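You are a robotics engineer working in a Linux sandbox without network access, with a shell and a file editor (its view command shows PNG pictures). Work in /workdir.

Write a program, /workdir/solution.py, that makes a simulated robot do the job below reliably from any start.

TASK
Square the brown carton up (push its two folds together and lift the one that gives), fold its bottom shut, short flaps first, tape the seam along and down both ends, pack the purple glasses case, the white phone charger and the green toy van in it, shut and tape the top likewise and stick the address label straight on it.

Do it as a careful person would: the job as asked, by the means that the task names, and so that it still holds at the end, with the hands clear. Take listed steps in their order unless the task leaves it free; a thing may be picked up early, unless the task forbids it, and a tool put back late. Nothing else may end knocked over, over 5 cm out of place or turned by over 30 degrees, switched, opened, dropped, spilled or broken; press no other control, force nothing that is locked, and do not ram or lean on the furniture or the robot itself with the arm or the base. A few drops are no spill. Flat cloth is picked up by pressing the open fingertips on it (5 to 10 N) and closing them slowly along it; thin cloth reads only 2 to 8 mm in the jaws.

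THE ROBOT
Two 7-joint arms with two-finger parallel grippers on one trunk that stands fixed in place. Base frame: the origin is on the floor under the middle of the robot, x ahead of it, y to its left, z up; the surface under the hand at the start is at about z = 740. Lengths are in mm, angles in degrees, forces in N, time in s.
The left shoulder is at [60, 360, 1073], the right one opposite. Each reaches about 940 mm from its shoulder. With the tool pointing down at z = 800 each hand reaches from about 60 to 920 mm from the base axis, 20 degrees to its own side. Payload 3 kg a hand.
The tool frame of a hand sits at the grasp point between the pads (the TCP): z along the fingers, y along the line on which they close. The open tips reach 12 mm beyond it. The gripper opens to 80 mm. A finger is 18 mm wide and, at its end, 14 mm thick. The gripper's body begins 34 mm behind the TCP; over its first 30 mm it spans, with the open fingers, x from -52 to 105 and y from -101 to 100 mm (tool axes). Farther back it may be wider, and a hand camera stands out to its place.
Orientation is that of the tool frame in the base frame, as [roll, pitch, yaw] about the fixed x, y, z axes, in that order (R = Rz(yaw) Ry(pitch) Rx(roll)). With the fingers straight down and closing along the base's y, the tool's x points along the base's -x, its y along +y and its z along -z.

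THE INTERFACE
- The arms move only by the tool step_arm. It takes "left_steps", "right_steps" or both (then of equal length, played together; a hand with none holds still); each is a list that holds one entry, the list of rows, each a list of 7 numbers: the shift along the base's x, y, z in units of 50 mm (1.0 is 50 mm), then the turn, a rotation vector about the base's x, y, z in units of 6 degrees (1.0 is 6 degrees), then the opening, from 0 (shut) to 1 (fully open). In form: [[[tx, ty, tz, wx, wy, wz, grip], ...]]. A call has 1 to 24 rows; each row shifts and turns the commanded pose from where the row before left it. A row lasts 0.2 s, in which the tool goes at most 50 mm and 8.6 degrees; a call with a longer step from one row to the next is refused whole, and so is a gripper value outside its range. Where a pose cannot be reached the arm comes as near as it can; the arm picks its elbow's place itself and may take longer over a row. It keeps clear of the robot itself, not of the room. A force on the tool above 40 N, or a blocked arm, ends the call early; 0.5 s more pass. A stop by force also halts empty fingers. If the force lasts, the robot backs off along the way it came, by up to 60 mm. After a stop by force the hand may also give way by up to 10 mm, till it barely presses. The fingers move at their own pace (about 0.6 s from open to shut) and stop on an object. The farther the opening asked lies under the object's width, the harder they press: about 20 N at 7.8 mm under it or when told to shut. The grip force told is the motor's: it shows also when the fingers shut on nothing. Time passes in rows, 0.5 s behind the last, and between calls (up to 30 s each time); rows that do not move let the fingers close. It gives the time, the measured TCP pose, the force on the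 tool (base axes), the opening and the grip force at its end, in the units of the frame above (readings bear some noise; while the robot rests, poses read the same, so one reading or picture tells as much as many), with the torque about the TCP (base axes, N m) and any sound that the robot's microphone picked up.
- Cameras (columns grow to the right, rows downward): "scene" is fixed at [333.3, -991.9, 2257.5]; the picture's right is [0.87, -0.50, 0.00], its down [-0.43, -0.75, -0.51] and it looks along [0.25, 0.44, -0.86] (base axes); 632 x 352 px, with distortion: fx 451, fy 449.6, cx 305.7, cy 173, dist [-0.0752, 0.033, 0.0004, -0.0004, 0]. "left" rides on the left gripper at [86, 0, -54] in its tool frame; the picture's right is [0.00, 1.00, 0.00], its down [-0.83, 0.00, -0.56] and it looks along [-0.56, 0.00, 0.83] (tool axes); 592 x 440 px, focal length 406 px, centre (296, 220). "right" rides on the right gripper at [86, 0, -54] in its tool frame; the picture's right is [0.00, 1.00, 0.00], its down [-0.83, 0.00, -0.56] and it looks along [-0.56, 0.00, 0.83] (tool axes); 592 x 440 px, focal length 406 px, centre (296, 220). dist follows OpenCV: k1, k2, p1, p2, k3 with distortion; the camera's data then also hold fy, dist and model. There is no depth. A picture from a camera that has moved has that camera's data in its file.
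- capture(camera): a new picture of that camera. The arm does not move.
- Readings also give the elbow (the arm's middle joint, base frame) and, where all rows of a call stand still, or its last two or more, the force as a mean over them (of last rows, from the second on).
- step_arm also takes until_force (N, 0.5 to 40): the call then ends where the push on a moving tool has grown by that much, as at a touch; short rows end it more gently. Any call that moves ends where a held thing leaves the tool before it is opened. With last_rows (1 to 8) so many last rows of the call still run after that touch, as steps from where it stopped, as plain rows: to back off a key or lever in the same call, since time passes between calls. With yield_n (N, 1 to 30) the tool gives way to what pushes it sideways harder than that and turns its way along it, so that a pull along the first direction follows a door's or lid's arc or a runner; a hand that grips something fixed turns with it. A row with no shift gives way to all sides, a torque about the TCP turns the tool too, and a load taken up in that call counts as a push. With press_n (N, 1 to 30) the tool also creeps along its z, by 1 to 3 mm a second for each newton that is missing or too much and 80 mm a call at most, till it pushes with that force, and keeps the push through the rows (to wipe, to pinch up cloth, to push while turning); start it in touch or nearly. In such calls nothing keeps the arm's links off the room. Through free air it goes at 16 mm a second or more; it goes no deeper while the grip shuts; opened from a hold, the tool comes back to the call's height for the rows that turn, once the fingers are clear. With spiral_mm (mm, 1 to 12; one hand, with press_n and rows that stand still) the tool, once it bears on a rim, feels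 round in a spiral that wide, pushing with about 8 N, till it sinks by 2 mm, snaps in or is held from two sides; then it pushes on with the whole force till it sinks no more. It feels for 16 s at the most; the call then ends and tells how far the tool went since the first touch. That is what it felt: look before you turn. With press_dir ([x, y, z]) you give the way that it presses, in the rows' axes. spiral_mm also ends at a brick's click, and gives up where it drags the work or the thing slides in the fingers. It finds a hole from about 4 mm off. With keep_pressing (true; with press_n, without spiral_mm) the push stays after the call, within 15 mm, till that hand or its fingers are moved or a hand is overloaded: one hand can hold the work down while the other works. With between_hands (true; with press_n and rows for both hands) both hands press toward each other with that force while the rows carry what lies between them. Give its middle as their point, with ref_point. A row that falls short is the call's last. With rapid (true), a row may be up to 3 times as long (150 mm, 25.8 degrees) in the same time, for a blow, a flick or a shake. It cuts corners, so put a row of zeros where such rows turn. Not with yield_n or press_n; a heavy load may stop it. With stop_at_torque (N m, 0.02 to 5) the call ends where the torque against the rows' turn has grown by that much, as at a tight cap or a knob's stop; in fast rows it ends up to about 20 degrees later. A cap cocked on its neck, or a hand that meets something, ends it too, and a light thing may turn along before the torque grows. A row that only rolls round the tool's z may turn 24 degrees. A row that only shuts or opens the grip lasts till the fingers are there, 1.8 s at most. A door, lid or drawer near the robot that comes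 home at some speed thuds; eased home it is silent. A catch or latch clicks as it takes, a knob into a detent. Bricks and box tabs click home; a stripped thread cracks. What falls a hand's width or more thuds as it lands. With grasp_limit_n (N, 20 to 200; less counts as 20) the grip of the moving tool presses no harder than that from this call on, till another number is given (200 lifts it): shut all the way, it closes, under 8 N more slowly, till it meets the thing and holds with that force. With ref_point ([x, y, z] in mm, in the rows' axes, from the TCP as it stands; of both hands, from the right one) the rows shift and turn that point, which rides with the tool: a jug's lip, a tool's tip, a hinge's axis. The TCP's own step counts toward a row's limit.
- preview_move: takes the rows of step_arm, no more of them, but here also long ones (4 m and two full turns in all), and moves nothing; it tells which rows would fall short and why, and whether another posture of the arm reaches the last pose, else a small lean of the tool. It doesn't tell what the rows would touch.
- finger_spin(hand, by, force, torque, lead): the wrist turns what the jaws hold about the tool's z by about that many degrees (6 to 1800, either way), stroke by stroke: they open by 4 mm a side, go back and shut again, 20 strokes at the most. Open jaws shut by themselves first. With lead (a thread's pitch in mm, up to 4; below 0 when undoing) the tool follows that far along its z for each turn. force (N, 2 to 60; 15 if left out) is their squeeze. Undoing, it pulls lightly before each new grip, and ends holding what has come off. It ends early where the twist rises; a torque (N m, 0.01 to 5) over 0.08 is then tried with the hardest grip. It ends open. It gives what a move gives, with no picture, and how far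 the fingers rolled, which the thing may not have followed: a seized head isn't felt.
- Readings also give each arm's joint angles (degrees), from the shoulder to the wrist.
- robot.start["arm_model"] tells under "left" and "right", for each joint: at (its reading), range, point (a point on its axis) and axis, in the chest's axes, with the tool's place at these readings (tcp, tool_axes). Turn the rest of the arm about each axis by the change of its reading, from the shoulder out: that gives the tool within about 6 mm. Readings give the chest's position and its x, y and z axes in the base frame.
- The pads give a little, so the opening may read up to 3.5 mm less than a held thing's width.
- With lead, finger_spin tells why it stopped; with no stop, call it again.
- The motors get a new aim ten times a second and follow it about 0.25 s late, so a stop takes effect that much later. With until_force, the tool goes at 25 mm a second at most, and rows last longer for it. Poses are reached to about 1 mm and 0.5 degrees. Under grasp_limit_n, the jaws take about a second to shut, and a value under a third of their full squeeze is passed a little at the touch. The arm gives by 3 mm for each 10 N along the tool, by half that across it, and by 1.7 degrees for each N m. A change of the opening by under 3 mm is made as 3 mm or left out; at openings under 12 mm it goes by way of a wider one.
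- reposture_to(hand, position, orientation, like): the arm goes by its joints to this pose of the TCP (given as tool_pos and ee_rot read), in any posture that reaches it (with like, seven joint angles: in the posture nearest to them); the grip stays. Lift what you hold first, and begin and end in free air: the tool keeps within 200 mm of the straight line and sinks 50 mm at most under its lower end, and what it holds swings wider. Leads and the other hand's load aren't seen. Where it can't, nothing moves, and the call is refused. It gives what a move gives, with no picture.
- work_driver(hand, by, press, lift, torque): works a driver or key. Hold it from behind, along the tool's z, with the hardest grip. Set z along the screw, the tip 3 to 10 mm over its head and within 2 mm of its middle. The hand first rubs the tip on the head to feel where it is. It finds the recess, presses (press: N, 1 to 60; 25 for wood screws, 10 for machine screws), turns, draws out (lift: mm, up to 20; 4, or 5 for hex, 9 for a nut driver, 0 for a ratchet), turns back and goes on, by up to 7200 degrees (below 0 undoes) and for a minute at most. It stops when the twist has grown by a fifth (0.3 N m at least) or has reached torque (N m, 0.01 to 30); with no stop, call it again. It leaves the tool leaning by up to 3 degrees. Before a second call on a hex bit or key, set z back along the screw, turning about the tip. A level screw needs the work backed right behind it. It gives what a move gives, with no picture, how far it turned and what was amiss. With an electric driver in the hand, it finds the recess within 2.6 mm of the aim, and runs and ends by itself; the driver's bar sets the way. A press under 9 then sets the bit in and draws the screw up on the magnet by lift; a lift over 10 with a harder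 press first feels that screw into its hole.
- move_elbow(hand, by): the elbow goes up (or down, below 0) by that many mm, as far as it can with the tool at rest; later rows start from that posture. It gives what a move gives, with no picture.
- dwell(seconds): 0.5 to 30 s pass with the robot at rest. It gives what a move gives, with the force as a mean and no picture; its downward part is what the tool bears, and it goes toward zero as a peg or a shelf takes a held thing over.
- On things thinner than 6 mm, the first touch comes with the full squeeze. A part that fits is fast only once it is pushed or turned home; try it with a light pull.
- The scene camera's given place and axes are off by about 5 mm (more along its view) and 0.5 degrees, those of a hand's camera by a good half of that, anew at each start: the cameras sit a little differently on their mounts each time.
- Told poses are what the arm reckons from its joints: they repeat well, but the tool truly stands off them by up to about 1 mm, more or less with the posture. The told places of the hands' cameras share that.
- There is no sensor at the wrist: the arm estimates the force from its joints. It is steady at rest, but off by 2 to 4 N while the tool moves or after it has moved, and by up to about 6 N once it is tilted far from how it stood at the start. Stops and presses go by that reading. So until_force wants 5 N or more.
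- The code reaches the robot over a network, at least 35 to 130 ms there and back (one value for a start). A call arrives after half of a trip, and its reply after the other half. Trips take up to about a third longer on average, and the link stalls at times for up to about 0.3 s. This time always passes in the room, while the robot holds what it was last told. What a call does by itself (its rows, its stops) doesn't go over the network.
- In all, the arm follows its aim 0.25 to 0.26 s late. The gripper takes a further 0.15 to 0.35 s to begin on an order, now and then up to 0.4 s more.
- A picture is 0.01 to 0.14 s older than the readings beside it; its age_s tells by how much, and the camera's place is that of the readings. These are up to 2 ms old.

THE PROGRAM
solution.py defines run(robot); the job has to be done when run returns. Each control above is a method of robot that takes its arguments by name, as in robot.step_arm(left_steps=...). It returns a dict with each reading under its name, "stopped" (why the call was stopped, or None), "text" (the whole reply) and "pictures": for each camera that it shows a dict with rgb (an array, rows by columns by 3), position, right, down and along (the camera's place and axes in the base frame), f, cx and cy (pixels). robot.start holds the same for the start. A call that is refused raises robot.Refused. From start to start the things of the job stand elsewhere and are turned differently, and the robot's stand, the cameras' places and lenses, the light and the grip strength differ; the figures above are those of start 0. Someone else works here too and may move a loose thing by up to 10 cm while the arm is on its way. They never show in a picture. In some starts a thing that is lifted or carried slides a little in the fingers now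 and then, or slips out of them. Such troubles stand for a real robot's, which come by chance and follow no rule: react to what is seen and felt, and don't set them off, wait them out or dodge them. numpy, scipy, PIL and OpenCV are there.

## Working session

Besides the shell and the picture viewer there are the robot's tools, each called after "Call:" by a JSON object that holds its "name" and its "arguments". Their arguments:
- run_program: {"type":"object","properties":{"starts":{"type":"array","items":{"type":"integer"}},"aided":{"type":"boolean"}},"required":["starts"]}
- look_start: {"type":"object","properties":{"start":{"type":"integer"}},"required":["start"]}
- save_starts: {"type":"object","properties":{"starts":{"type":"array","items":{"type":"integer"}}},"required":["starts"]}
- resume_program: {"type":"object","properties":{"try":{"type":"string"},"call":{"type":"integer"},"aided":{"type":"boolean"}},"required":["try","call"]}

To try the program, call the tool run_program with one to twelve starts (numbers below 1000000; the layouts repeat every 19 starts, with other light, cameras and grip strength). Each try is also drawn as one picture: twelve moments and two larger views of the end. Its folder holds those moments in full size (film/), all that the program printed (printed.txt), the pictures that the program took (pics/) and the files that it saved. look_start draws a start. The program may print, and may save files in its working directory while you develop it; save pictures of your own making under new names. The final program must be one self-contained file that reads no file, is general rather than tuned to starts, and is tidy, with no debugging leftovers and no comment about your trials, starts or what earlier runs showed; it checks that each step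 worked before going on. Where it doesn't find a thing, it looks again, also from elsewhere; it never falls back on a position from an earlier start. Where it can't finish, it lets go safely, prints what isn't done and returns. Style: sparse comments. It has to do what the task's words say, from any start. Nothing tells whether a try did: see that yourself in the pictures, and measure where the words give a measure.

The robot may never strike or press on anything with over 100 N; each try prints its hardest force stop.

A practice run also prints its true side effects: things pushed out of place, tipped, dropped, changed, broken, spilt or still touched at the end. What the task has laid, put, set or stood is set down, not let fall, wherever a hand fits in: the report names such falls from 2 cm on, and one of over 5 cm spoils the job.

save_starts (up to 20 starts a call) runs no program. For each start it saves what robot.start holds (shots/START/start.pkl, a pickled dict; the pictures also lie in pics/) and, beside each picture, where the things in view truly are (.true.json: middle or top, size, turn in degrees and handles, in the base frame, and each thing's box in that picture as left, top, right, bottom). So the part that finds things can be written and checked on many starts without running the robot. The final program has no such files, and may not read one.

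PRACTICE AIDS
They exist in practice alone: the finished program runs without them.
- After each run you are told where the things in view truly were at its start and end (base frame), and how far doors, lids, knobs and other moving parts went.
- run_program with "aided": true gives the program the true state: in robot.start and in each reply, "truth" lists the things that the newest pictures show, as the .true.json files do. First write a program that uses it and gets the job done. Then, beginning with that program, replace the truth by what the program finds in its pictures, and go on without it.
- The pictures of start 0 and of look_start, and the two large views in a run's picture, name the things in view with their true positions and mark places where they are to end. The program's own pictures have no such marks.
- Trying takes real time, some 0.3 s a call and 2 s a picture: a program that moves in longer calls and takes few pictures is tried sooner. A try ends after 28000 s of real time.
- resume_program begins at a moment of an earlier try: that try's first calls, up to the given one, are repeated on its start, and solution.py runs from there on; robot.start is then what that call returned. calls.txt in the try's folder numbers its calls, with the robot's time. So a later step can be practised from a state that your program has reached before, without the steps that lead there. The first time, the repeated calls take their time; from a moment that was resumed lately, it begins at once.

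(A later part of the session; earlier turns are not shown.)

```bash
    def find(self, shape, views):
        score, pose = shape.search(views, self.table, self.pose.get(shape.name))
        if score > .68:
            self.pose[shape.name] = pose
        return score > .68

    def hunt(self, shape):
        for places in LOOKOUTS:
            if self.find(shape, self.look_from({h: (p, DOWN) for h, p in places.items() if h not in self.holding}, 1100)):
                return
        raise Trouble(f'the {shape.name} is not to be seen')

    def close_in(self, shape, hover, over=None):
        """Looks at a thing from the poses that hover gives for its pose, till it is where it was expected."""
        for _ in range(5):
            before = self.pose[shape.name]
            if not self.find(shape, self.look_from(hover(before), over)):
                self.hunt(shape)
                continue
            change = self.pose[shape.name] - before
            if np.hypot(*change[:2]) < 20 and abs(wrap(change[2], 180)) < 15:
                return self.pose[shape.name]
        raise Trouble(f'the {shape.name} could not be located')

    def watch(self, shape, top, hands=HANDS, apart=150):
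        """Looks at the carton from above its sides; gives its middle on the table and its axes."""
        def hover(pose):
            return {h: (at(pose, top + 240) + vec(-30, SIDE[h] * apart, 0), down(SIDE[h] * Y, 5)) for h in hands}

        pose = self.close_in(shape, hover, top + 60)
        return at(pose, 0), rot(Z, pose[2])

    def others(self, *skip, **carton):
        things = {name: pose for name, pose in self.pose.items() if name in BULK and name not in skip}
        return {**things, **{kind + ' carton': pose for kind, pose in carton.items()}}

    def survey(self):
        views = self.look_from({h: (p, DOWN) for h, p in LOOKOUTS[0].items()})
        self.table = cv2.convexHull(np.float32(np.vstack([v.table() for v in views])))
        for shape in (LYING, GUN, LABEL, CASE, VAN, CHARGER):
            if not self.find(shape, views):
                self.hunt(shape)
        self.near_edge = next(x for x in range(400, 800) if inside(self.table, (x, -150)) > 0)
        label = self.pose['label']
        beside = min(label[1] - k * sin(label[2]) for k in (57, 200))
        self.site = vec(max(640, self.near_edge + 88), np.clip(beside - 160, -205, -130), 0)

    # ------------------------------------------------------------ carrying things

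    def lower(self, h, p, margin=10):
        self.arms.move(h, (p + margin * Z,), step=25)
        return self.arms.move(h, (p - 8 * Z,), step=5, until_force=6)

    def holds(self, h, width):
        return abs(self.arms.gap(h) - width + 1) < 5

    def pick(self, item, others, packing, over):
        """Takes an item in the left hand and gives its pose, the lean and the offset; None where there is no room."""
        a = self.arms

        def plan(pose):
            return item.best_grasp(pose, others, packing, azimuth('left', a.R('left')))

        for _ in range(4):
            pose = self.close_in(item.shape, lambda q: {'left': item.hover(*plan(q)[1:3])}, over)
            room, pose, lean, offset = plan(pose)
            if room < (3 if packing else -2):
                return None
            p, R = item.grasp(pose, lean, offset)
            a.travel('left', p - 60 * R[:, 2], R, item.gap)
            if not a.move('left', (p - 35 * R[:, 2],), step=20, until_force=12) and not a.move('left', (p,), until_force=12):
                a.shut('left')
            if self.holds('left', item.width):
                self.holding['left'] = item
                a.move('left', (p - 55 * R[:, 2],), step=15)
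                if self.holds('left', item.width):
                    return pose, lean, offset
                del self.holding['left']
            a.move('left', (None, None, item.gap, 4), (p - 80 * R[:, 2],), step=20)
        raise Trouble(f'the {item.name} could not be picked up')

    def release(self, h, gap, by=60):
        self.arms.back_off(h, by, gap)
        self.holding.pop(h, None)

    def park(self, item, others, least_y, over):
        grasp = self.pick(item, others, False, over)
        if grasp is None:
            return False
        pose, lean, offset = grasp
        planned = {**others, 'open carton': self.site}
        spot = item.best_spot(pose, lean, offset, planned, self.table, least_y)
        p, R = item.grasp(spot, lean, offset)
        self.arms.travel('left', p - 55 * R[:, 2], R, over=over)
        self.lower('left', p)
        self.release('left', item.gap)
        self.pose[item.name] = spot
        return True

    def clear_table(self):
        """Puts the things to pack out of the way of the work on the carton."""
        carton = self.pose['carton']
        goal = best_place_to_open(carton, self.others(*(item.name for item in ITEMS)), self.near_edge)
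        least_y = max(folds(goal)[0][1] + 145, self.site[1] + 215)
        for _ in range(3):
            left = [item for item in ITEMS if placed(item.top, self.pose[item.name])[:, 1].min() < least_y - 5]
            if not left:
                return
            for item in sorted(left, key=lambda item: -self.pose[item.name][1]):
                self.park(item, self.others(item.name, flat=carton), least_y, TABLE + 130)
        raise Trouble('the table could not be cleared')

    # ------------------------------------------------------------ squaring the carton up

    def look_at_folds(self):
        return self.close_in(LYING, lambda q: {h: (at(p, TABLE + 190), R) for h, (p, R, _) in zip(HANDS, on_folds(q, squeeze=-10))},
                             TABLE + 150)

    def drag(self, goal):
        """Slides the flat carton under the right hand's fingertips."""
        a = self.arms

        def hover(q):
            return {'right': (at(q, TABLE + 330) - 110 * X, DOWN)}

        a.travel('left', vec(560, 200, 1050), down(Y), 80, TABLE + 190)
        pose = self.close_in(LYING, hover, TABLE + 150)
        a.travel('right', at(pose, TABLE + 45), down(level(pose[2] - 90)))
        a.move('right', (at(pose, TABLE + 20),), until_force=6)
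        a.move('right', (None, None, None, 6), press_n=12)
        a.sync()
        a.move('right', (a.p('right') + at(goal - pose, 0) * 1.05,), step=8, press_n=12)
        a.sync()
        a.move('right', (at(a.p('right'), TABLE + 150),), step=25)
        self.pose['carton'] = goal

    def open_carton(self):
        a = self.arms
        for _ in range(6):
            pose = self.pose['carton']
            if room_to_open(pose, self.others(), self.near_edge) < 6:
                goal = best_place_to_open(pose, self.others(), self.near_edge)
                if np.hypot(*(goal - pose)[:2]) > 12:
                    self.drag(goal)
            pose = self.look_at_folds()
            if room_to_open(pose, self.others(), self.near_edge) < 2:
                continue
            pose[3] = max(pose[3], 2) if pose[3] > 5 else 2
            a.both([[(p + 40 * Z, R, gap) for p, R, gap in on_folds(pose, squeeze=-10)]])
            a.both([on_folds(pose, squeeze=-10)], step=15)
            a.both([on_folds(pose, squeeze=15 if pose[3] < 6 else 6)], step=4)
            a.both([on_folds(pose, *s) for s in ((6, 15), (10, 13), (15, 9), (20, 7)) if s[0] > pose[3]], step=3)
            rise = (30, 5, 12), (40, 4, 15), (50, 3, 19), (60, 3, 21), (67, 3, 21)
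            fall = (55, 2, 21), (40, 1, 20), (28, 0, 18), (21, -3, 14), (17, -8, 10), (17, -20, 8)
            a.both([on_folds(pose, *s) for s in rise + fall], step=9)
            self.pose['carton'] = pose + np.r_[at(level(pose[2]) * SHORT / 2 * (cos(18) - cos(pose[3])), 0), 18 - pose[3]]
            if self.look_at_folds()[3] > 13:
                return
        raise Trouble('the carton did not open')

    def stand_up(self):
        """Takes the upper bottom flap, stands the carton on its top flaps and brings it to the site."""
        a = self.arms
        pose = self.pose['carton']
        left, _, u = folds(pose)
        w = np.cross(Z, u)
        hinge = left + (SHORT * cos(pose[3]) + 110) * u + (SHORT * sin(pose[3]) + 2) * Z - 50 * w

        def pitched(angle):
            return frame(w * cos(angle) - Z * sin(angle), u)

        R = pitched(45)
        p = hinge - 54 * w + (4 + max(0, 18 - pose[3]) * 2) * Z
        a.go(left=a.path('left', self.site + vec(-60, 400, 1150), down(Y, 5), 80, 1000),
             right=a.path('right', p - 50 * w + 80 * Z, R, 50, p[2] + 130) + [(p - 45 * w,)])
        a.move('right', (p,), step=10)
        a.move('right', (hinge - 72 * R[:, 2], R, 0, 5), (None, None, 0, 4), step=10)
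        if not self.holds('right', 6.5):
            raise Trouble('the fingers missed the bottom flap')
        end, way = hinge + 15 * w - 30 * u, []
        for r in (20, 45, 60, 75, 90):
            R = pitched(max(r, 45))
            height = TABLE + 2 + 185 * sin(r) + 66 * cos(r) + (8 if r < 90 else 25)
            way.append((at(hinge + (end - hinge) * r / 90, height) - 70 * R[:, 2], R))
        a.move('right', *way, step=20, turn=5)
        middle = self.upright_site()
        grip = middle + SHORT / 2 * level(28 - 90) + vec(BOARD / 2, 10, HIGH_RIM + BOARD + 66)
        a.move('right', (grip + 28 * Z, down(-Y)), step=20, turn=4)
        a.move('right', (grip + 14 * Z,), step=20)
        a.move('right', (grip - 16 * Z,), step=5, until_force=6)
        a.back_off('right', 70, 30)
        self.pose['carton'] = np.r_[middle[:2], -90, 27]

    def upright_site(self):
        return vec(max(self.site[0], self.near_edge + 108), self.site[1], 0)

    def square(self):
        """Shears the standing carton past square by its short flaps, so that it stays square."""
        a = self.arms
        for _ in range(3):
            self.watch(STANDING, HIGH_RIM + FLAP, apart=210)
            pose = self.pose['carton']
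            turn, shear = pose[2] + 90, pose[3]
            a.go(**{h: a.path(h, *w) for h, w in zip(HANDS, on_short_flaps(pose, shear, turn, r=135, gap=44))})
            a.both([on_short_flaps(pose, shear, turn)], step=25)
            a.shut(*HANDS)
            if all(self.holds(h, 5) for h in HANDS):
                break
            a.both([[(None, None, 44, 4)] * 2, on_short_flaps(pose, shear, turn, r=135)], step=25)
        else:
            raise Trouble('the fingers missed the short flaps')
        middle, start = self.upright_site(), at(pose, 0)
        way = [on_short_flaps(start + (middle - start) * k, shear + (90 - shear) * k, turn * (1 - k), (6, 6), 4)
               for k in np.linspace(0, 1, 5)]
        way += [on_short_flaps(middle, s, 0, (6, 6), 4) for s in (105, 120, 135, 120, 105, 90.5)]
        way += [on_short_flaps(middle, 90.5, 0, bends) for bends in ((6, 6), (25, 20), (48, 35), (70, 45), (50, 22), (30, 0))]
        a.both(way, step=12, turn=5)
        if not all(self.holds(h, 5) for h in HANDS):
            raise Trouble('a short flap slipped out of the fingers')

    # ------------------------------------------------------------ folding

    def tuck(self, h, hinge, out, R, deepest):
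        """Bends a short flap that stands between the fingers inward, past flat, so that it stays down."""
        def pushing(angle, r, lean=0):
            G = rot(np.cross(out, Z), lean)
            contact = hinge + r * (Z * cos(angle) - out * sin(angle)) + BOARD / 2 * (out * cos(angle) + Z * sin(angle))
            return contact + G @ (12 * Z - out * (20 if angle <= 90 else 14)), G @ R, 40 if angle <= 90 else 0

        past = [pushing(*s) for s in ((100, 41), (115, 41), (128, 42), (145, 42), (160, 42, 8), (171, 44, 15)) if s[0] <= deepest]
        self.arms.move(h, (*pushing(8, 54), 4), *(pushing(angle, 54) for angle in (20, 40, 60, 75, 90)), step=8)
        self.arms.move(h, (*pushing(93, 41), 5), *past, step=6, turn=4)
        self.arms.move(h, *past[::-1], (hinge - 54 * out + 52 * Z,), (hinge - 20 * out + 130 * Z,), step=15)

    def fold_bottom_short_flaps(self):
        """Tucks each short flap while the other hand steadies the carton, then turns the seam to run along x."""
        a = self.arms
        middle = at(self.upright_site(), HIGH_RIM)
        hinge = middle + vec(-28, -HALF_LONG, 0)
        a.move('right', (hinge + vec(0, 8, 66), down(X), 16, 3))
        self.tuck('right', hinge, -Y, down(X), 171)
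        near = middle + vec(-HALF_SHORT, 0, BOARD)
        a.move('right', *(on_flap(near - 95 * Y, -X, 0, -Y, r, 40, 25) for r in (130, 68)), (None, None, 0, 6), step=30)
        if not self.holds('right', 5):
            raise Trouble('the fingers missed the near flap')
        hinge = middle + vec(28, HALF_LONG, 0)
        a.move('left', *(on_short_flaps(middle, 90, 0, (bend, 0))[0] for bend in (15, 0)), step=12)
        a.move('left', (hinge + vec(0, -8, 66), DOWN, 16, 3))
        self.tuck('left', hinge, Y, DOWN, 171)
        a.move('left', (self.site + vec(-20, 260, 1060), down(Y), 40))
        a.move('right', (None, None, 36, 4), on_flap(near, -X, 0, -Y), (None, None, 0, 6), step=25)
        way = []
        for turn in range(0, 91, 15):
            G, c = rot(Z, turn), middle + (at(self.site, HIGH_RIM) - middle) * turn / 90
            way.append(on_flap(c + G @ vec(-HALF_SHORT, 0, BOARD + (2 if turn < 90 else 0)), -G @ X, 0, -G @ Y))
        a.move('right', *way, step=15, turn=5)
        if not self.holds('right', 5):
            raise Trouble('the near flap slipped out of the fingers')

    def fold_long_flaps(self, middle, G, starts, shift=0):
        """Folds the left flap while the right hand holds the carton, then the right flap."""
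        a = self.arms

        def pushing(h, angle, r, back=0):
            out = SIDE[h] * G @ Y
            R = down(out, -30)
            contact = (middle + BOARD * Z + HALF_SHORT * out + (shift if h == 'left' else 0) * G @ X
                       + r * (Z * cos(angle) - out * sin(angle)) + BOARD / 2 * (out * cos(angle) + Z * sin(angle)))
            return contact + back * out - R @ vec(-9 if angle < 60 else 9, 0, 12), R, 50

        arc = (-25, 76), (0, 72), (20, 66), (40, 60), (59, 56), (75, 40), (90, 40)
        for h, start in zip(HANDS, starts):
            if h == 'right':
                a.back_off(h, 70, max(30, a.gap(h)))
            lead = []
            if start < -20:
                p, R, gap = pushing(h, start, FLAP)
                lead = [(p + 18 * R[:, 2] + k * SIDE[h] * G @ Y, R, gap) for k in (16, 0)]
            p, R, gap = lead[0] if lead else pushing(h, *arc[0])
            a.travel(h, at(p, middle[2] + 130) + 15 * SIDE[h] * G @ Y, R, gap)
            a.move(h, (p,), step=25)
            a.move(h, *lead[1:], *(pushing(h, *s) for s in arc), step=9)
            a.move(h, (a.p(h) - 3 * Z,))
        a.both([[pushing(h, *s) for h in HANDS] for s in ((75, 40), (59, 56), (40, 66), (30, 110))], step=15)

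    def fold_bottom_long_flaps(self):
        self.fold_long_flaps(at(self.site, HIGH_RIM), np.eye(3), (0, 0))
        self.pose['carton'] = np.r_[self.site[:2], 0, 47, 47]

    def fold_top(self):
        a = self.arms
        middle, G = self.watch(OPEN_BOX, LOW_RIM + FLAP)
        middle, across = at(middle, LOW_RIM), G @ Y
        long_flaps = self.pose['carton'][3:5]
        a.move('left', (middle + vec(-70, 300, 200), down(Y, -30)))
        R = down(-across)
        for s, angle in zip((1, -1), self.pose['carton'][5:7]):
            out = s * G @ X
            hinge = middle + HALF_LONG * out + 15 * across
            top = hinge - 70 * sin(angle) * out
            a.move('right', (top + 130 * Z, R, 50), (top + 66 * Z,), step=30)
            self.tuck('right', hinge, out, R, 128)
        R = down(-across, 12)
        p = middle - 62 * across + (BOARD / 2 + 13) * Z
        a.move('right', (p + 110 * Z, R, 80), (p + 50 * Z,), step=30)
        a.move('right', (p,), step=8)
        self.fold_long_flaps(middle, G, long_flaps, -70)
        self.pose['carton'] = np.r_[self.pose['carton'][:3], 47, 47]

    # ------------------------------------------------------------ taping

    def gun_grasp(self, pose):
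        return placed(GUN_GRIP, pose), down(level(pose[2] + 180))

    def take_gun(self):
        a = self.arms

        def hover(pose):
            p, R = self.gun_grasp(pose)
            return {'right': (p + R @ vec(10, 0, -170), R)}

        for _ in range(4):
            p, R = self.gun_grasp(self.close_in(GUN, hover, 1000))
            a.move('right', (p + 60 * Z, R, 50))
            if not a.move('right', (p,), until_force=12):
                a.shut('right')
            if self.holds('right', GUN_HANDLE + 1):
                self.holding['right'] = GUN
                a.move('right', (p + 130 * Z,), step=20)
                if self.holds('right', GUN_HANDLE + 1):
                    return
                del self.holding['right']
            a.move('right', (None, None, 50, 4), (p + 130 * Z,), step=20)
        raise Trouble('the tape gun could not be picked up')

    def return_gun(self):
        p, R = self.gun_grasp(self.pose['tape gun'])
        self.arms.move('right', (p + 130 * Z, R), turn=6)
        self.lower('right', p)
        self.release('right', 50, 130)

    def tape(self, shape, rim):
        """Lays one strip up the far end, along the seam and down the near end, and cuts it off."""
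        a = self.arms
        top = rim + 1.5 * BOARD
        middle, G = self.watch(shape, top)
        middle, along, across = at(middle, top), G @ X, G @ Y
        if min(self.pose['carton'][3:5]) < 32:
            raise Trouble('the long flaps stand open')

        def gun(x, z, pitch, y=0):
            axes = G @ np.column_stack([(cos(pitch), 0, -sin(pitch)), (sin(pitch), 0, cos(pitch)), -Y])
            return middle + G @ vec(x, y, z) + axes @ (GUN_GRIP - GUN_ROLLER), axes * (-1, 1, -1)

        span = middle - (80 - max(0, self.near_edge + 95 - middle[0])) * along
        a.go(left=a.path('left', span + 100 * Z, down(-along), 80), right=[(a.p('right') - 130 * Y,)])
        a.move('left', (span + 9 * Z,), step=10)
        self.holding['left'] = shape
        self.take_gun()
        far, near = HALF_LONG + 3.75, -HALF_LONG + .25
        a.move('right', (at(middle, max(1000, top + 72)) + vec(80, -340, 0), gun(0, 0, 60)[1]),
               gun(far + 40, -20, 92, -140), gun(far + 30, -55, 95), turn=7)
        a.heard = ''
        a.move('right', gun(far + 9, -55, 97), (None, None, None, 2), step=5)
        a.move('right', gun(far + 9, -2, 97), gun(far + 8, 8, 95), gun(far + 4, 14, 92), step=5)
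        a.move('right', gun(far - 8, 15, 88), gun(far - 20, 12, 85), step=4, turn=3)
        a.move('right', gun(far - 55, 11, 82), step=6)
        if 'rip' not in a.heard:
            raise Trouble('the tape did not take')
        R = down(across, -45)
        p = middle + 62 * across - R @ vec(9, 0, 12)
        a.move('left', (a.p('left') + 30 * Z,), (a.p('left') + 130 * across + 70 * Z,),
               (p + 30 * across + 60 * Z, R, 80), (p + 6 * Z,), step=25)
        a.move('left', (p - 4 * Z,), step=4)
        a.move('right', gun(far - 100, 10, 45), gun(0, 8, 32), step=8, turn=4)
        a.move('right', gun(near + 5, 8, 32), step=10)
        a.move('right', *(gun(near - 9 * sin(t), 9 * cos(t), 32 - t / 6) for t in (0, 22, 45, 68, 90)), step=4, turn=3)
        a.move('right', gun(near - 7, -5, 17), gun(near - 7, -42, 17), step=6)
        for pitch in (35, 48, 53, 58, 62):
            a.move('right', gun(near + 5 - max(12, 27 * cos(112 - pitch)), -42, pitch), step=6, turn=3)
            if 'snap' in a.heard:
                break
        else:
            raise Trouble('the tape was not cut')
        a.move('right', gun(near - 50, -45, pitch), step=6)
        a.move('right', gun(near - 60, 40, 45), gun(near - 40, 60, 30, -260))
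        self.return_gun()
        a.back_off('left', 70)
        del self.holding['left']
        self.pose['carton'] = np.r_[self.pose['carton'][:3], 88, 88]

    def tape_bottom(self):
        self.tape(BOTTOM_UP, HIGH_RIM)

    def tape_top(self):
        self.tape(SHUT_BOX, LOW_RIM)

    # ------------------------------------------------------------ packing

    def turn_over(self):
        """Takes the carton between both hands by its long walls and rolls it onto its taped bottom."""
        a = self.arms
        middle, G = self.watch(BOTTOM_UP, HIGH_RIM + BOARD)
        if min(self.pose['carton'][3:5]) < 72:
            raise Trouble('the tape does not hold the bottom shut')
        start, end = at(middle, TABLE + 110), at(self.site, TABLE + 77.5)

        def hug(centre, G, roll, squeeze=5):
            lean = np.interp(roll, (0, 70, 110, 180), (35, 0, 0, -25))
            camera, corner, poses = G @ rot(Y, roll) @ -Z, -9 if lean > 0 else 9, []
            for s in (1, -1):
                out = s * G @ Y
                R = frame(camera * sin(lean) - out * cos(lean), camera)
                contact = centre + (HALF_SHORT + BOARD / 2 - squeeze) * out + corner * camera
                poses.append((contact - R @ vec(corner, 0, 12), R, 80))
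            return poses

        a.both([[(p + 230 * Z, down(SIDE[h] * Y, -25)) for h, (p, _, _) in zip(HANDS, hug(start, G, 0, -70))],
                hug(start + 60 * Z, G, 0, -45), hug(start, G, 0, -15)])
        a.both([hug(start, G, 0)], step=5)
        if min(a.force('left')[1], -a.force('right')[1]) < 4:
            raise Trouble('the hands do not feel the carton between them')
        high = at(middle, TABLE + 205)
        way = [hug(high, G, 0)]
        for roll in range(10, 181, 10):
            k = roll / 180
            way.append(hug(high + at(end - start, 0) * k, rot(Z, self.pose['carton'][2] * (1 - k)), roll))
        a.both(way, step=20, turn=6)
        G = np.eye(3)
        a.both([hug(end + 12 * Z, G, 180)], step=20)
        a.both([hug(end - 2 * Z, G, 180), hug(end - Z, G, 180, -10)], step=4)
        a.both([hug(end + 30 * Z, G, 180, -70), hug(end + 200 * Z, G, 180, -110)])
        a.both([[(at(end, 1120) + vec(-30, s * 260, 0), down(-s * Y)) for s in (1, -1)]])
        self.pose['carton'] = np.r_[end[:2], 0, 0, 0, 0, 0]

    def spread_top(self):
        """Bends both long top flaps outward to make room for the hand."""
        a = self.arms
        for _ in range(3):
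            middle, G = self.watch(OPEN_BOX, LOW_RIM + FLAP)
            angles = self.pose['carton'][3:5]
            if max(angles) < -35:
                return

            def pushing(angle, r, lift=0):
                poses = []
                for s, k in zip((1, -1), np.broadcast_to(angle, 2)):
                    out = s * G @ Y
                    R = down(out, -12)
                    contact = (at(middle, LOW_RIM + BOARD + lift) + HALF_SHORT * out + r * (Z * cos(k) + out * sin(k))
                               + BOARD / 2 * (Z * sin(k) - out * cos(k)))
                    poses.append((contact - R @ vec(9, 0, 12), R, 0))
                return poses

            first = np.minimum(-angles - 12, 20)
            a.both([pushing(first, 66, 80), pushing(first, 66)], step=25)
            a.both([pushing(k, 62) for k in (25, 45, 65, 82, 97, 75, 50, 35)] + [pushing(35, 62, 70)], step=12)
            self.pose['carton'][3:5] = -48
        raise Trouble('the top flaps do not stay open')

    def pack(self, item, end):
        """Sets an item down in the carton's middle, or beside it and pushes it on toward that end."""
        a = self.arms
        over = LOW_RIM + FLAP + 60
        for _ in range(3):
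            others = self.others(item.name, open=self.pose['carton'])
            if self.pick(item, others, True, over):
                break
            self.park(item, others, self.site[1] + 200, over)
        else:
            raise Trouble(f'there is no room to take the {item.name}')
        a.move('left', (at(a.p('left'), over),))
        middle, G = self.watch(OPEN_BOX, LOW_RIM + FLAP, ('right',), 280)
        middle = middle - 11 * G @ Y
        R = down(-G @ Y, item.LEAN)
        a.travel('left', at(middle, over), R)
        roll = 14 * abs(end)
        height = TABLE + BOARD + item.grip * cos(roll) + item.width / 2 * sin(roll)
        p, rolled = at(middle, height) + 23 * end * G @ X, rot(G @ Y, -end * roll) @ R
        a.move('left', (at(middle, height + 40),), step=20)
        a.move('left', (p + 18 * Z, rolled), step=8, turn=4)
        self.lower('left', p)
        self.release('left', item.gap, 22)
        if end:
            beside = at(middle, TABLE + 33) - 14 * end * G @ X
            a.move('left', (at(middle, TABLE + 75), R), (beside + 42 * Z, R, 0, 5), step=12, turn=4)
            a.move('left', (beside,), step=10)
            a.move('left', (None, None, 80, 6), (beside + 26 * end * G @ X,), (at(middle, TABLE + 45), R, 60), step=6)
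        a.move('left', (at(middle, over + 30), R, 80), step=30)
        if not self.find(item.shape, [self.view('left')]):
            raise Trouble(f'the {item.name} is not seen in the carton')
        x, y, _ = G.T @ (at(self.pose.pop(item.name), 0) - middle)
        if abs(x - 88 * end) > 25 or abs(y) > 60:
            raise Trouble(f'the {item.name} is not in its place in the carton')

    def pack_charger(self):
        self.pack(ITEMS[0], -1)

    def pack_van(self):
        self.pack(ITEMS[1], 1)

    def pack_case(self):
        self.pack(ITEMS[2], 0)

    # ------------------------------------------------------------ labelling

    def label_pinch(self, pose, z):
        """The pose that holds the label's near third bent up, the rest lying at this pose and height."""
        d = level(pose[2])
        R = frame(d * cos(50) - Z * sin(50), np.cross(Z, d))
        return at(pose, z) - 19 * d - 35 * R[:, 2], R

    def peel_label(self):
        a = self.arms

        def hover(pose):
            d = level(pose[2])
            return {'left': (at(pose, TABLE + 215) - 110 * d, down(-d))}

        pose = self.close_in(LABEL, hover, TABLE + 215)
        d = level(pose[2])
        p, R = self.label_pinch(pose, TABLE + 75.5)
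        astride = at(pose, TABLE + 74) - 41 * d - 12 * R[:, 2]
        a.move('left', (astride - 25 * d + 110 * Z, R, 28))
        a.move('left', (astride - 25 * d,), step=25)
        a.move('left', (astride,), step=6)
        a.move('left', (p, R, 0, 6), (None, None, 0, 4))
        self.holding['left'] = LABEL
        a.move('left', (p - 10 * d + 40 * Z,), step=6)
        a.move('left', (p - 50 * d + 150 * Z,), step=12)

    def stick_label(self):
        a = self.arms
        top = LOW_RIM + 1.5 * BOARD
        middle, G = self.watch(SHUT_BOX, top, ('right',), 200)
        if min(self.pose['carton'][3:5]) < 72:
            raise Trouble('the tape does not hold the top shut')
        along, across = G @ X, G @ Y
        centre = at(middle, top) - 13 * along - 43 * across
        p, R = self.label_pinch(np.r_[centre[:2], self.pose['carton'][2]], top + 1)
        press = down(along, -18)

        def pressing(x, y, z):
            return centre + G @ vec(x, y, z) - press @ vec(9, 0, 12), press

        a.go(left=[(p + 12 * along + 110 * Z, R)], right=a.path('right', *pressing(150, -120, 230), 80))
        a.move('left', (p + 14 * along + 62 * Z,), step=15)
        a.move('left', (p + 10 * along + 25 * Z,), (p,), step=5)
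        a.move('right', pressing(110, 68, 120), pressing(70, 68, 50), pressing(46, 68, 8), step=30)
        a.move('right', pressing(46, 68, -5), step=4)
        a.move('left', (None, None, 14, 4), (p - 8 * along - 8 * Z,), (p - 60 * along - 8 * Z,), step=4)
        a.move('left', (p - 90 * along + 60 * Z,), (p + vec(-90, 260, 120),))
        del self.holding['left']
        a.move('right', pressing(46, 68, 25), step=15)
        for x in (42, 4, -22, -44):
            a.move('right', (*pressing(x, 0, 25), 30), pressing(x, 0, 6), step=20)
            a.move('right', pressing(x, 0, -5), (None, None, None, 2), pressing(x, 0, 6), pressing(x, 0, 25), step=5)
        self.pose['label'] = np.r_[centre[:2], self.pose['carton'][2]]
        self.watch(STUCK_LABEL, top)
        if abs(wrap(self.pose['label'][2] - self.pose['carton'][2], 180)) > 6:
            raise Trouble('the label is askew')

    def steps(self):
        return (('find the things', self.survey), ('make room', self.clear_table), ('open the carton', self.open_carton),
                ('stand it up', self.stand_up), ('square it', self.square),
                ('fold the short bottom flaps', self.fold_bottom_short_flaps),
                ('fold the long bottom flaps', self.fold_bottom_long_flaps), ('tape the bottom', self.tape_bottom),
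                ('turn the carton over', self.turn_over), ('spread its top flaps', self.spread_top),
                ('pack the charger', self.pack_charger), ('pack the van', self.pack_van), ('pack the case', self.pack_case),
                ('fold the top shut', self.fold_top), ('tape the top', self.tape_top),
                ('peel the label off', self.peel_label), ('stick the label on', self.stick_label))

    def let_go(self):
        pass


def run(robot):
    job = Job(robot)
    steps = job.steps()
    for i, (_, step) in enumerate(steps):
        try:
            step()
        except Trouble as why:
            print(f'Stopped: {why}. Not done:', ', '.join(name for name, _ in steps[i:]))
            job.let_go()
            return
    print('The carton is packed, taped and labelled.')
E
cat > src/dbg.py <<'E'

# ==== DEV ONLY ====
import pickle, json, sys, base64, traceback, builtins, time
np.set_printoptions(precision=1, suppress=True, linewidth=200)
DBG = {'calls': 0, 'truth': {}, 'pics': 0}
def log(*a):
    with open('log.txt', 'a') as f: builtins.print(*a, file=f)
class Spy:
    def __init__(s, r): s._r = r; s.start = r.start; s.Refused = r.Refused; s._t(r.start)
    def _t(s, o):
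        t = o.get('truth') or []
        if isinstance(t, dict): t = t['things']
        if t: DBG['truth'] = {x['name']: x for x in t}
        DBG['last'] = o
    def __getattr__(s, n):
        def f(**k):
            DBG['calls'] += 1
            o = getattr(s._r, n)(**k); s._t(o)
            if n == 'capture':
                p = o['pictures'][k['camera']]; name = 'v%03d%s' % (DBG['calls'], k['camera'][0])
                cv2.imwrite(name + '.png', p['rgb'][..., ::-1])
                json.dump({**{a: np.asarray(v).tolist() for a, v in p.items() if a != 'rgb'}, 'truth': DBG['truth']}, open(name + '.json', 'w'))
            elif n == 'step_arm':
                fr = sys._getframe(1)
                while isinstance(fr.f_locals.get('self'), Arms): fr = fr.f_back
                odd = [l for l in o['text'].split('\n') if l and not l.startswith(('left_', 'right_', 'right j', 'left j', 'chest', 'clock', 'stops so far'))]
                hs = ' '.join('%s %s F%s g%.0f' % (h[0].upper(), ','.join('%.0f' % x for x in o[h + '_tool_pos']), ','.join('%.0f' % x for x in o[h + '_ft_force']), o[h + '_finger_gap']) for h in HANDS if h + '_steps' in k)
                log('%d t%.0f %s:%d' % (DBG['calls'], o['clock'], fr.f_code.co_name, fr.f_lineno - JOBLINE), hs, angles(), ' '.join(odd)[:150])
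            return o
        return f
def angles():
    T = DBG['truth']; s = ' '.join(''.join(w[0] for w in n.split()[2:]) + '%.0f' % t['now'] for n, t in sorted(T.items()) if 'now' in t and (abs(t['now']) > 2.5 and ('flap' in n or 'left wall' in n)))
    return '|' + s + ' ' + carton()
def carton():
    T = DBG['truth']
    for e in ('bottom', 'top'):
        for a, b in (('front', 'back'), ('left', 'right')):
            A_, B_ = T.get(f'brown carton {a} {e} flap'), T.get(f'brown carton {b} {e} flap')
            if A_ and B_:
                c = (vec(A_['pivot']) + vec(B_['pivot'])) / 2
                return '@%.0f,%.0f,%.0f %s%.0f' % (*c, e[0] + a[0], wrap(heading(A_['axis']), 180))
    return ''
TRUE = {'glasses case': 'purple glasses case', 'charger': 'white phone charger', 'toy van': 'green toy van', 'label': 'address label', 'tape gun': 'red tape gun'}
_search = Shape.search
def search(self, views, table, near=None):
    t0 = time.process_time(); s, q = _search(self, views, table, near); t = DBG['truth'].get(TRUE.get(self.name))
    log('   see', self.name, '%.2f' % s, q, 'true', (t['centre'], t['yaw'], t.get('tilt')) if t else angles(), '%.1fs' % (time.process_time() - t0))
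    return s, q
Shape.search = search
def run(robot):
    robot = Spy(robot); job = Job(robot); steps = job.steps(); first = 0
    if STATES:
        key = min(STATES, key=lambda k: np.abs(vec(k) - np.r_[robot.start['clock'], robot.start['left_tool_pos'], robot.start['right_tool_pos']]).sum())
        st = pickle.loads(base64.b64decode(STATES[key])); first = st.pop('next'); DBG['calls'] = st.pop('calls')
        job.arms.aim, job.arms.grip = st.pop('aim'), st.pop('grip')
        st['holding'] = {h: next(x for x in (*ITEMS, GUN, LABEL, BOTTOM_UP) if x.name == n) for h, n in st['holding'].items()}
        job.__dict__.update(st)
    names = [s.__name__ for _, s in steps]
    if isinstance(first, str): first = names.index(first)
    for i in range(first, len(steps)):
        log('==', names[i])
        try:
            steps[i][1]()
        except Exception as why:
            log('FAILED', traceback.format_exc()[-700:] if not isinstance(why, Trouble) else why); builtins.print('FAILED', names[i], why)
            for c in ('scene', 'left', 'right'): robot.capture(camera=c)
            if LETGO: job.let_go()
            return
        if SHOTS: robot.capture(camera='scene')
        st = {k: v for k, v in job.__dict__.items() if k not in ('robot', 'arms')}
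        st.update(holding={h: x.name for h, x in job.holding.items()}, aim=job.arms.aim, grip=job.arms.grip, next=names[i + 1] if i + 1 < len(names) else len(names), calls=DBG['calls'])
        o = job.arms.now
        pickle.dump(((o['clock'], *o['left_tool_pos'], *o['right_tool_pos']), st), open(f'st_{names[i]}.pkl', 'wb'))
        log('== done', names[i], 'call', DBG['calls'], 'site', job.site, 'edge', job.near_edge)
        if names[i] == STOP: return
    builtins.print('ALL DONE')
E
cat > src/mk.py <<'E'
"""mk.py final | mk.py dev [stop=NAME] [from=RUNGLOB:STAGE] [shots] [letgo]"""
import sys,glob,pickle,base64,py_compile
P=['p1_base','p2_vision','p3_plan','p4_job']
parts=[open(f'/workdir/src/{p}.py').read() for p in P]; s=''.join(parts)
if sys.argv[1]=='dev':
    o=dict((a.split('=')+[1])[:2] for a in sys.argv[2:]); ST={}
    if 'from' in o:
        g,n=o['from'].split(':')
        for f in sorted(glob.glob(f'/workdir/runs/{g}*/st_{n}.pkl')):
            k,st=pickle.load(open(f,'rb')); ST[k]=base64.b64encode(pickle.dumps(st)).decode(); print(f,'call',st['calls'])
        assert ST
    s+=f"\nSTATES={ST!r}\nSTOP={o.get('stop')!r}\nSHOTS={'shots' in o}\nLETGO={'letgo' in o}\nJOBLINE={sum(p.count(chr(10)) for p in parts[:3])}\n"+open('/workdir/src/dbg.py').read()
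    if 'extra' in o: s+=open(o['extra']).read()
open('/workdir/solution.py','w').write(s); py_compile.compile('/workdir/solution.py',doraise=True)
E
python3 src/mk.py final; wc -l solution.py; ls runs/035_start19 | head -30
```

```text
1186 solution.py
I0.json
I0.png
I1.json
I1.png
I2.json
I2.png
L1.json
L1.png
L2.json
L2.png
R1.json
R1.png
R2.json
R2.png
R3.json
R3.png
R4.json
R4.png
R5.json
R5.png
R6.json
R6.png
calls.txt
film
film.png
log.txt
pics
printed.txt
solution.py
```

```bash
cd /workdir; ls; ls src dev runs | head -120; wc -l src/*.py; cat src/p1_base.py
```

```text
__pycache__
dev
pics
runs
shots
solution.py
src
start0
dev:
e1.py
e2.py
e3.py
e4.py
gun.py
kin.py
lay.py
lg
lib0.py
mk.sh
mm.py
mont.py
off.py
st.py
t_fing.py
t_mask.py
t_shape.py
t_vis.py
t_wb.py
vis0.py

runs:
002_start9
003_start9
004_start9
005_start9
006_start2
007_start2
008_start2
009_start2
010_start2
011_start2
012_start2
013_start2
014_start2
015_start9
016_start9
017_start9
018_start9
019_start9
020_start9
021_start9
022_start9
023_start9
024_start9
025_start9
026_start9
027_start9
028_start9
029_start9
030_start9
031_start9
032_start9
033_start9
034_start9
035_start19
035_start22
035_start26
035_start32
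035_start33
035_start35
036_start11
036_start12
036_start5
037_start11
037_start12
037_start5

src:
dbg.py
mk.py
p1_base.py
p2_vision.py
p3_plan.py
p4_job.py
   76 src/dbg.py
   14 src/mk.py
  175 src/p1_base.py
  239 src/p2_vision.py
  141 src/p3_plan.py
  631 src/p4_job.py
 1276 total
"""Squares a carton up, shuts and tapes its bottom, packs it, shuts and tapes its top and labels it."""
import itertools

import cv2
import numpy as np
from scipy.optimize import minimize
from scipy.spatial.transform import Rotation

X, Y, Z = np.eye(3)
HANDS = ('left', 'right')
TABLE = 740.0


class Trouble(Exception):
    """A step did not work."""


def vec(*v):
    return np.array(v[0] if len(v) == 1 else v, float)


def unit(v):
    return vec(v) / np.linalg.norm(v)


def sin(a):
    return np.sin(np.radians(a))


def cos(a):
    return np.cos(np.radians(a))


def wrap(a, period=360):
    return (a + period / 2) % period - period / 2


def heading(v):
    return np.degrees(np.arctan2(v[1], v[0]))


def level(a):
    return vec(cos(a), sin(a), 0)


def at(p, z):
    return vec(p[0], p[1], z)


def rot(axis, a):
    return Rotation.from_rotvec(unit(axis) * np.radians(a)).as_matrix()


def frame(z, x):
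    z = unit(z)
    x = unit(x - z * (x @ z))
    return np.column_stack([x, np.cross(z, x), z])


def down(camera, lean=0):
    """Fingers down, the camera toward the level direction given; a lean above 0 raises the camera."""
    return frame(camera * sin(lean) - Z * cos(lean), camera * cos(lean) + Z * sin(lean))


DOWN = down(-X)
SHOULDER = {'left': vec(60, 360, 1073), 'right': vec(60, -360, 1073)}
MID_AZIMUTH = {'left': 115, 'right': 245}


def azimuth(hand, R):
    """The camera's heading, counted within the range that the wrist can roll through."""
    a = heading(np.cross(Z, R[:, 1])) if abs(R[2, 1]) < .5 else heading(R[:, 0])
    return MID_AZIMUTH[hand] + wrap(a - MID_AZIMUTH[hand])


def reach_left(hand, p, R):
    """How many mm the arm could stretch beyond this pose."""
    d = R.T @ (SHOULDER[hand] - p) + 207 * Z
    return 715 - np.hypot(np.hypot(d[0], d[1]) - 88, d[2])


class Arms:
    """Moves the hands through waypoints (position, orientation, gap, least rows); None keeps a value."""

    def __init__(self, robot):
        self.robot = robot
        self.now = robot.start
        self.grip = {h: 0 if self.now[h + '_grasp_force'] > 5 else self.gap(h) / 80 for h in HANDS}
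        self.heard = ''
        self.sync()

    def sync(self):
        self.aim = {h: self.pose(h) for h in HANDS}

    def pose(self, h):
        return vec(self.now[h + '_tool_pos']), Rotation.from_euler('xyz', self.now[h + '_ee_rot'], degrees=True).as_matrix()

    def p(self, h):
        return self.aim[h][0].copy()

    def R(self, h):
        return self.aim[h][1].copy()

    def gap(self, h):
        return self.now[h + '_finger_gap']

    def force(self, h):
        return vec(self.now[h + '_ft_force'])

    def plan(self, ways, step, turn):
        rows = {h: [] for h in ways}
        grip = dict(self.grip)
        for points in itertools.zip_longest(*ways.values()):
            legs, n = {}, 1
            for h, point in zip(ways, points):
                p, R, gap, least = (*(point or ()), None, None, None, None)[:4]
                p = self.p(h) if p is None else vec(p)
                R = self.R(h) if R is None else R
                if gap is not None:
                    grip[h] = gap / 80
                shift = p - self.p(h)
                spin = np.degrees(Rotation.from_matrix(R @ self.R(h).T).as_rotvec())
                n = max(n, least or 1, int(np.ceil(max(np.linalg.norm(shift) / step, np.linalg.norm(spin) / turn))))
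                legs[h] = np.r_[shift / 50, spin / 6]
                self.aim[h] = p, R
            for h, leg in legs.items():
                rows[h] += [[*map(float, leg / n), float(np.clip(grip[h], 0, 1))]] * n
        return rows

    def go(self, left=None, right=None, step=45, turn=8, **options):
        """Returns True where it ended at the touch that until_force asked for."""
        rows = self.plan({h: w for h, w in zip(HANDS, (left, right)) if w}, step, turn)
        for i in range(0, max(map(len, rows.values())), 24):
            part = {h: r[i:i + 24] for h, r in rows.items()}
            try:
                self.now = self.robot.step_arm(**{h + '_steps': [r] for h, r in part.items()}, **options)
            except self.robot.Refused as why:
                self.sync()
                raise Trouble(f'a move was refused: {why}')
            self.grip.update({h: r[-1][6] for h, r in part.items()})
            lines = self.now['text'].split('\n')
            self.heard += ' '.join(line for line in lines if line.startswith('heard'))
            why = self.now['stopped'] or next((line for line in lines if 'out of reach' in line), None)
            if why:
                self.sync()
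                if 'until_force' in options and 'as was asked' in why:
                    return True
                raise Trouble(why)
        return False

    def move(self, h, *way, **options):
        return self.go(**{h: way}, **options)

    def both(self, pairs, **options):
        return self.go([pair[0] for pair in pairs], [pair[1] for pair in pairs], **options)

    def path(self, h, p, R, gap=None, over=None):
        """Waypoints to a pose, rolling the wrist the way that it can go, and by way of the height over."""
        p0, R0 = self.aim[h]
        a, b = (p0, vec(p)) if over is None else (at(p0, max(p0[2], over)), at(p, max(p[2], over)))
        way = [(a,)] if a[2] > p0[2] + 1 else []
        roll = azimuth(h, R) - azimuth(h, R0)
        if abs(roll) > 120:
            way.append(((a + b) / 2, rot(Z, roll / 2) @ R0))
        way.append((b, R, gap))
        return way + ([(p,)] if b[2] > p[2] + 1 else [])

    def travel(self, h, p, R, gap=None, over=None):
        self.move(h, *self.path(h, p, R, gap, over))

    def shut(self, *hands):
        self.go(**{h: [(None, None, 0, 6)] for h in hands})

    def back_off(self, h, by, gap=None):
        self.move(h, (None, None, gap, 4 if gap else 1), (self.p(h) - by * self.R(h)[:, 2],), step=20)
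```

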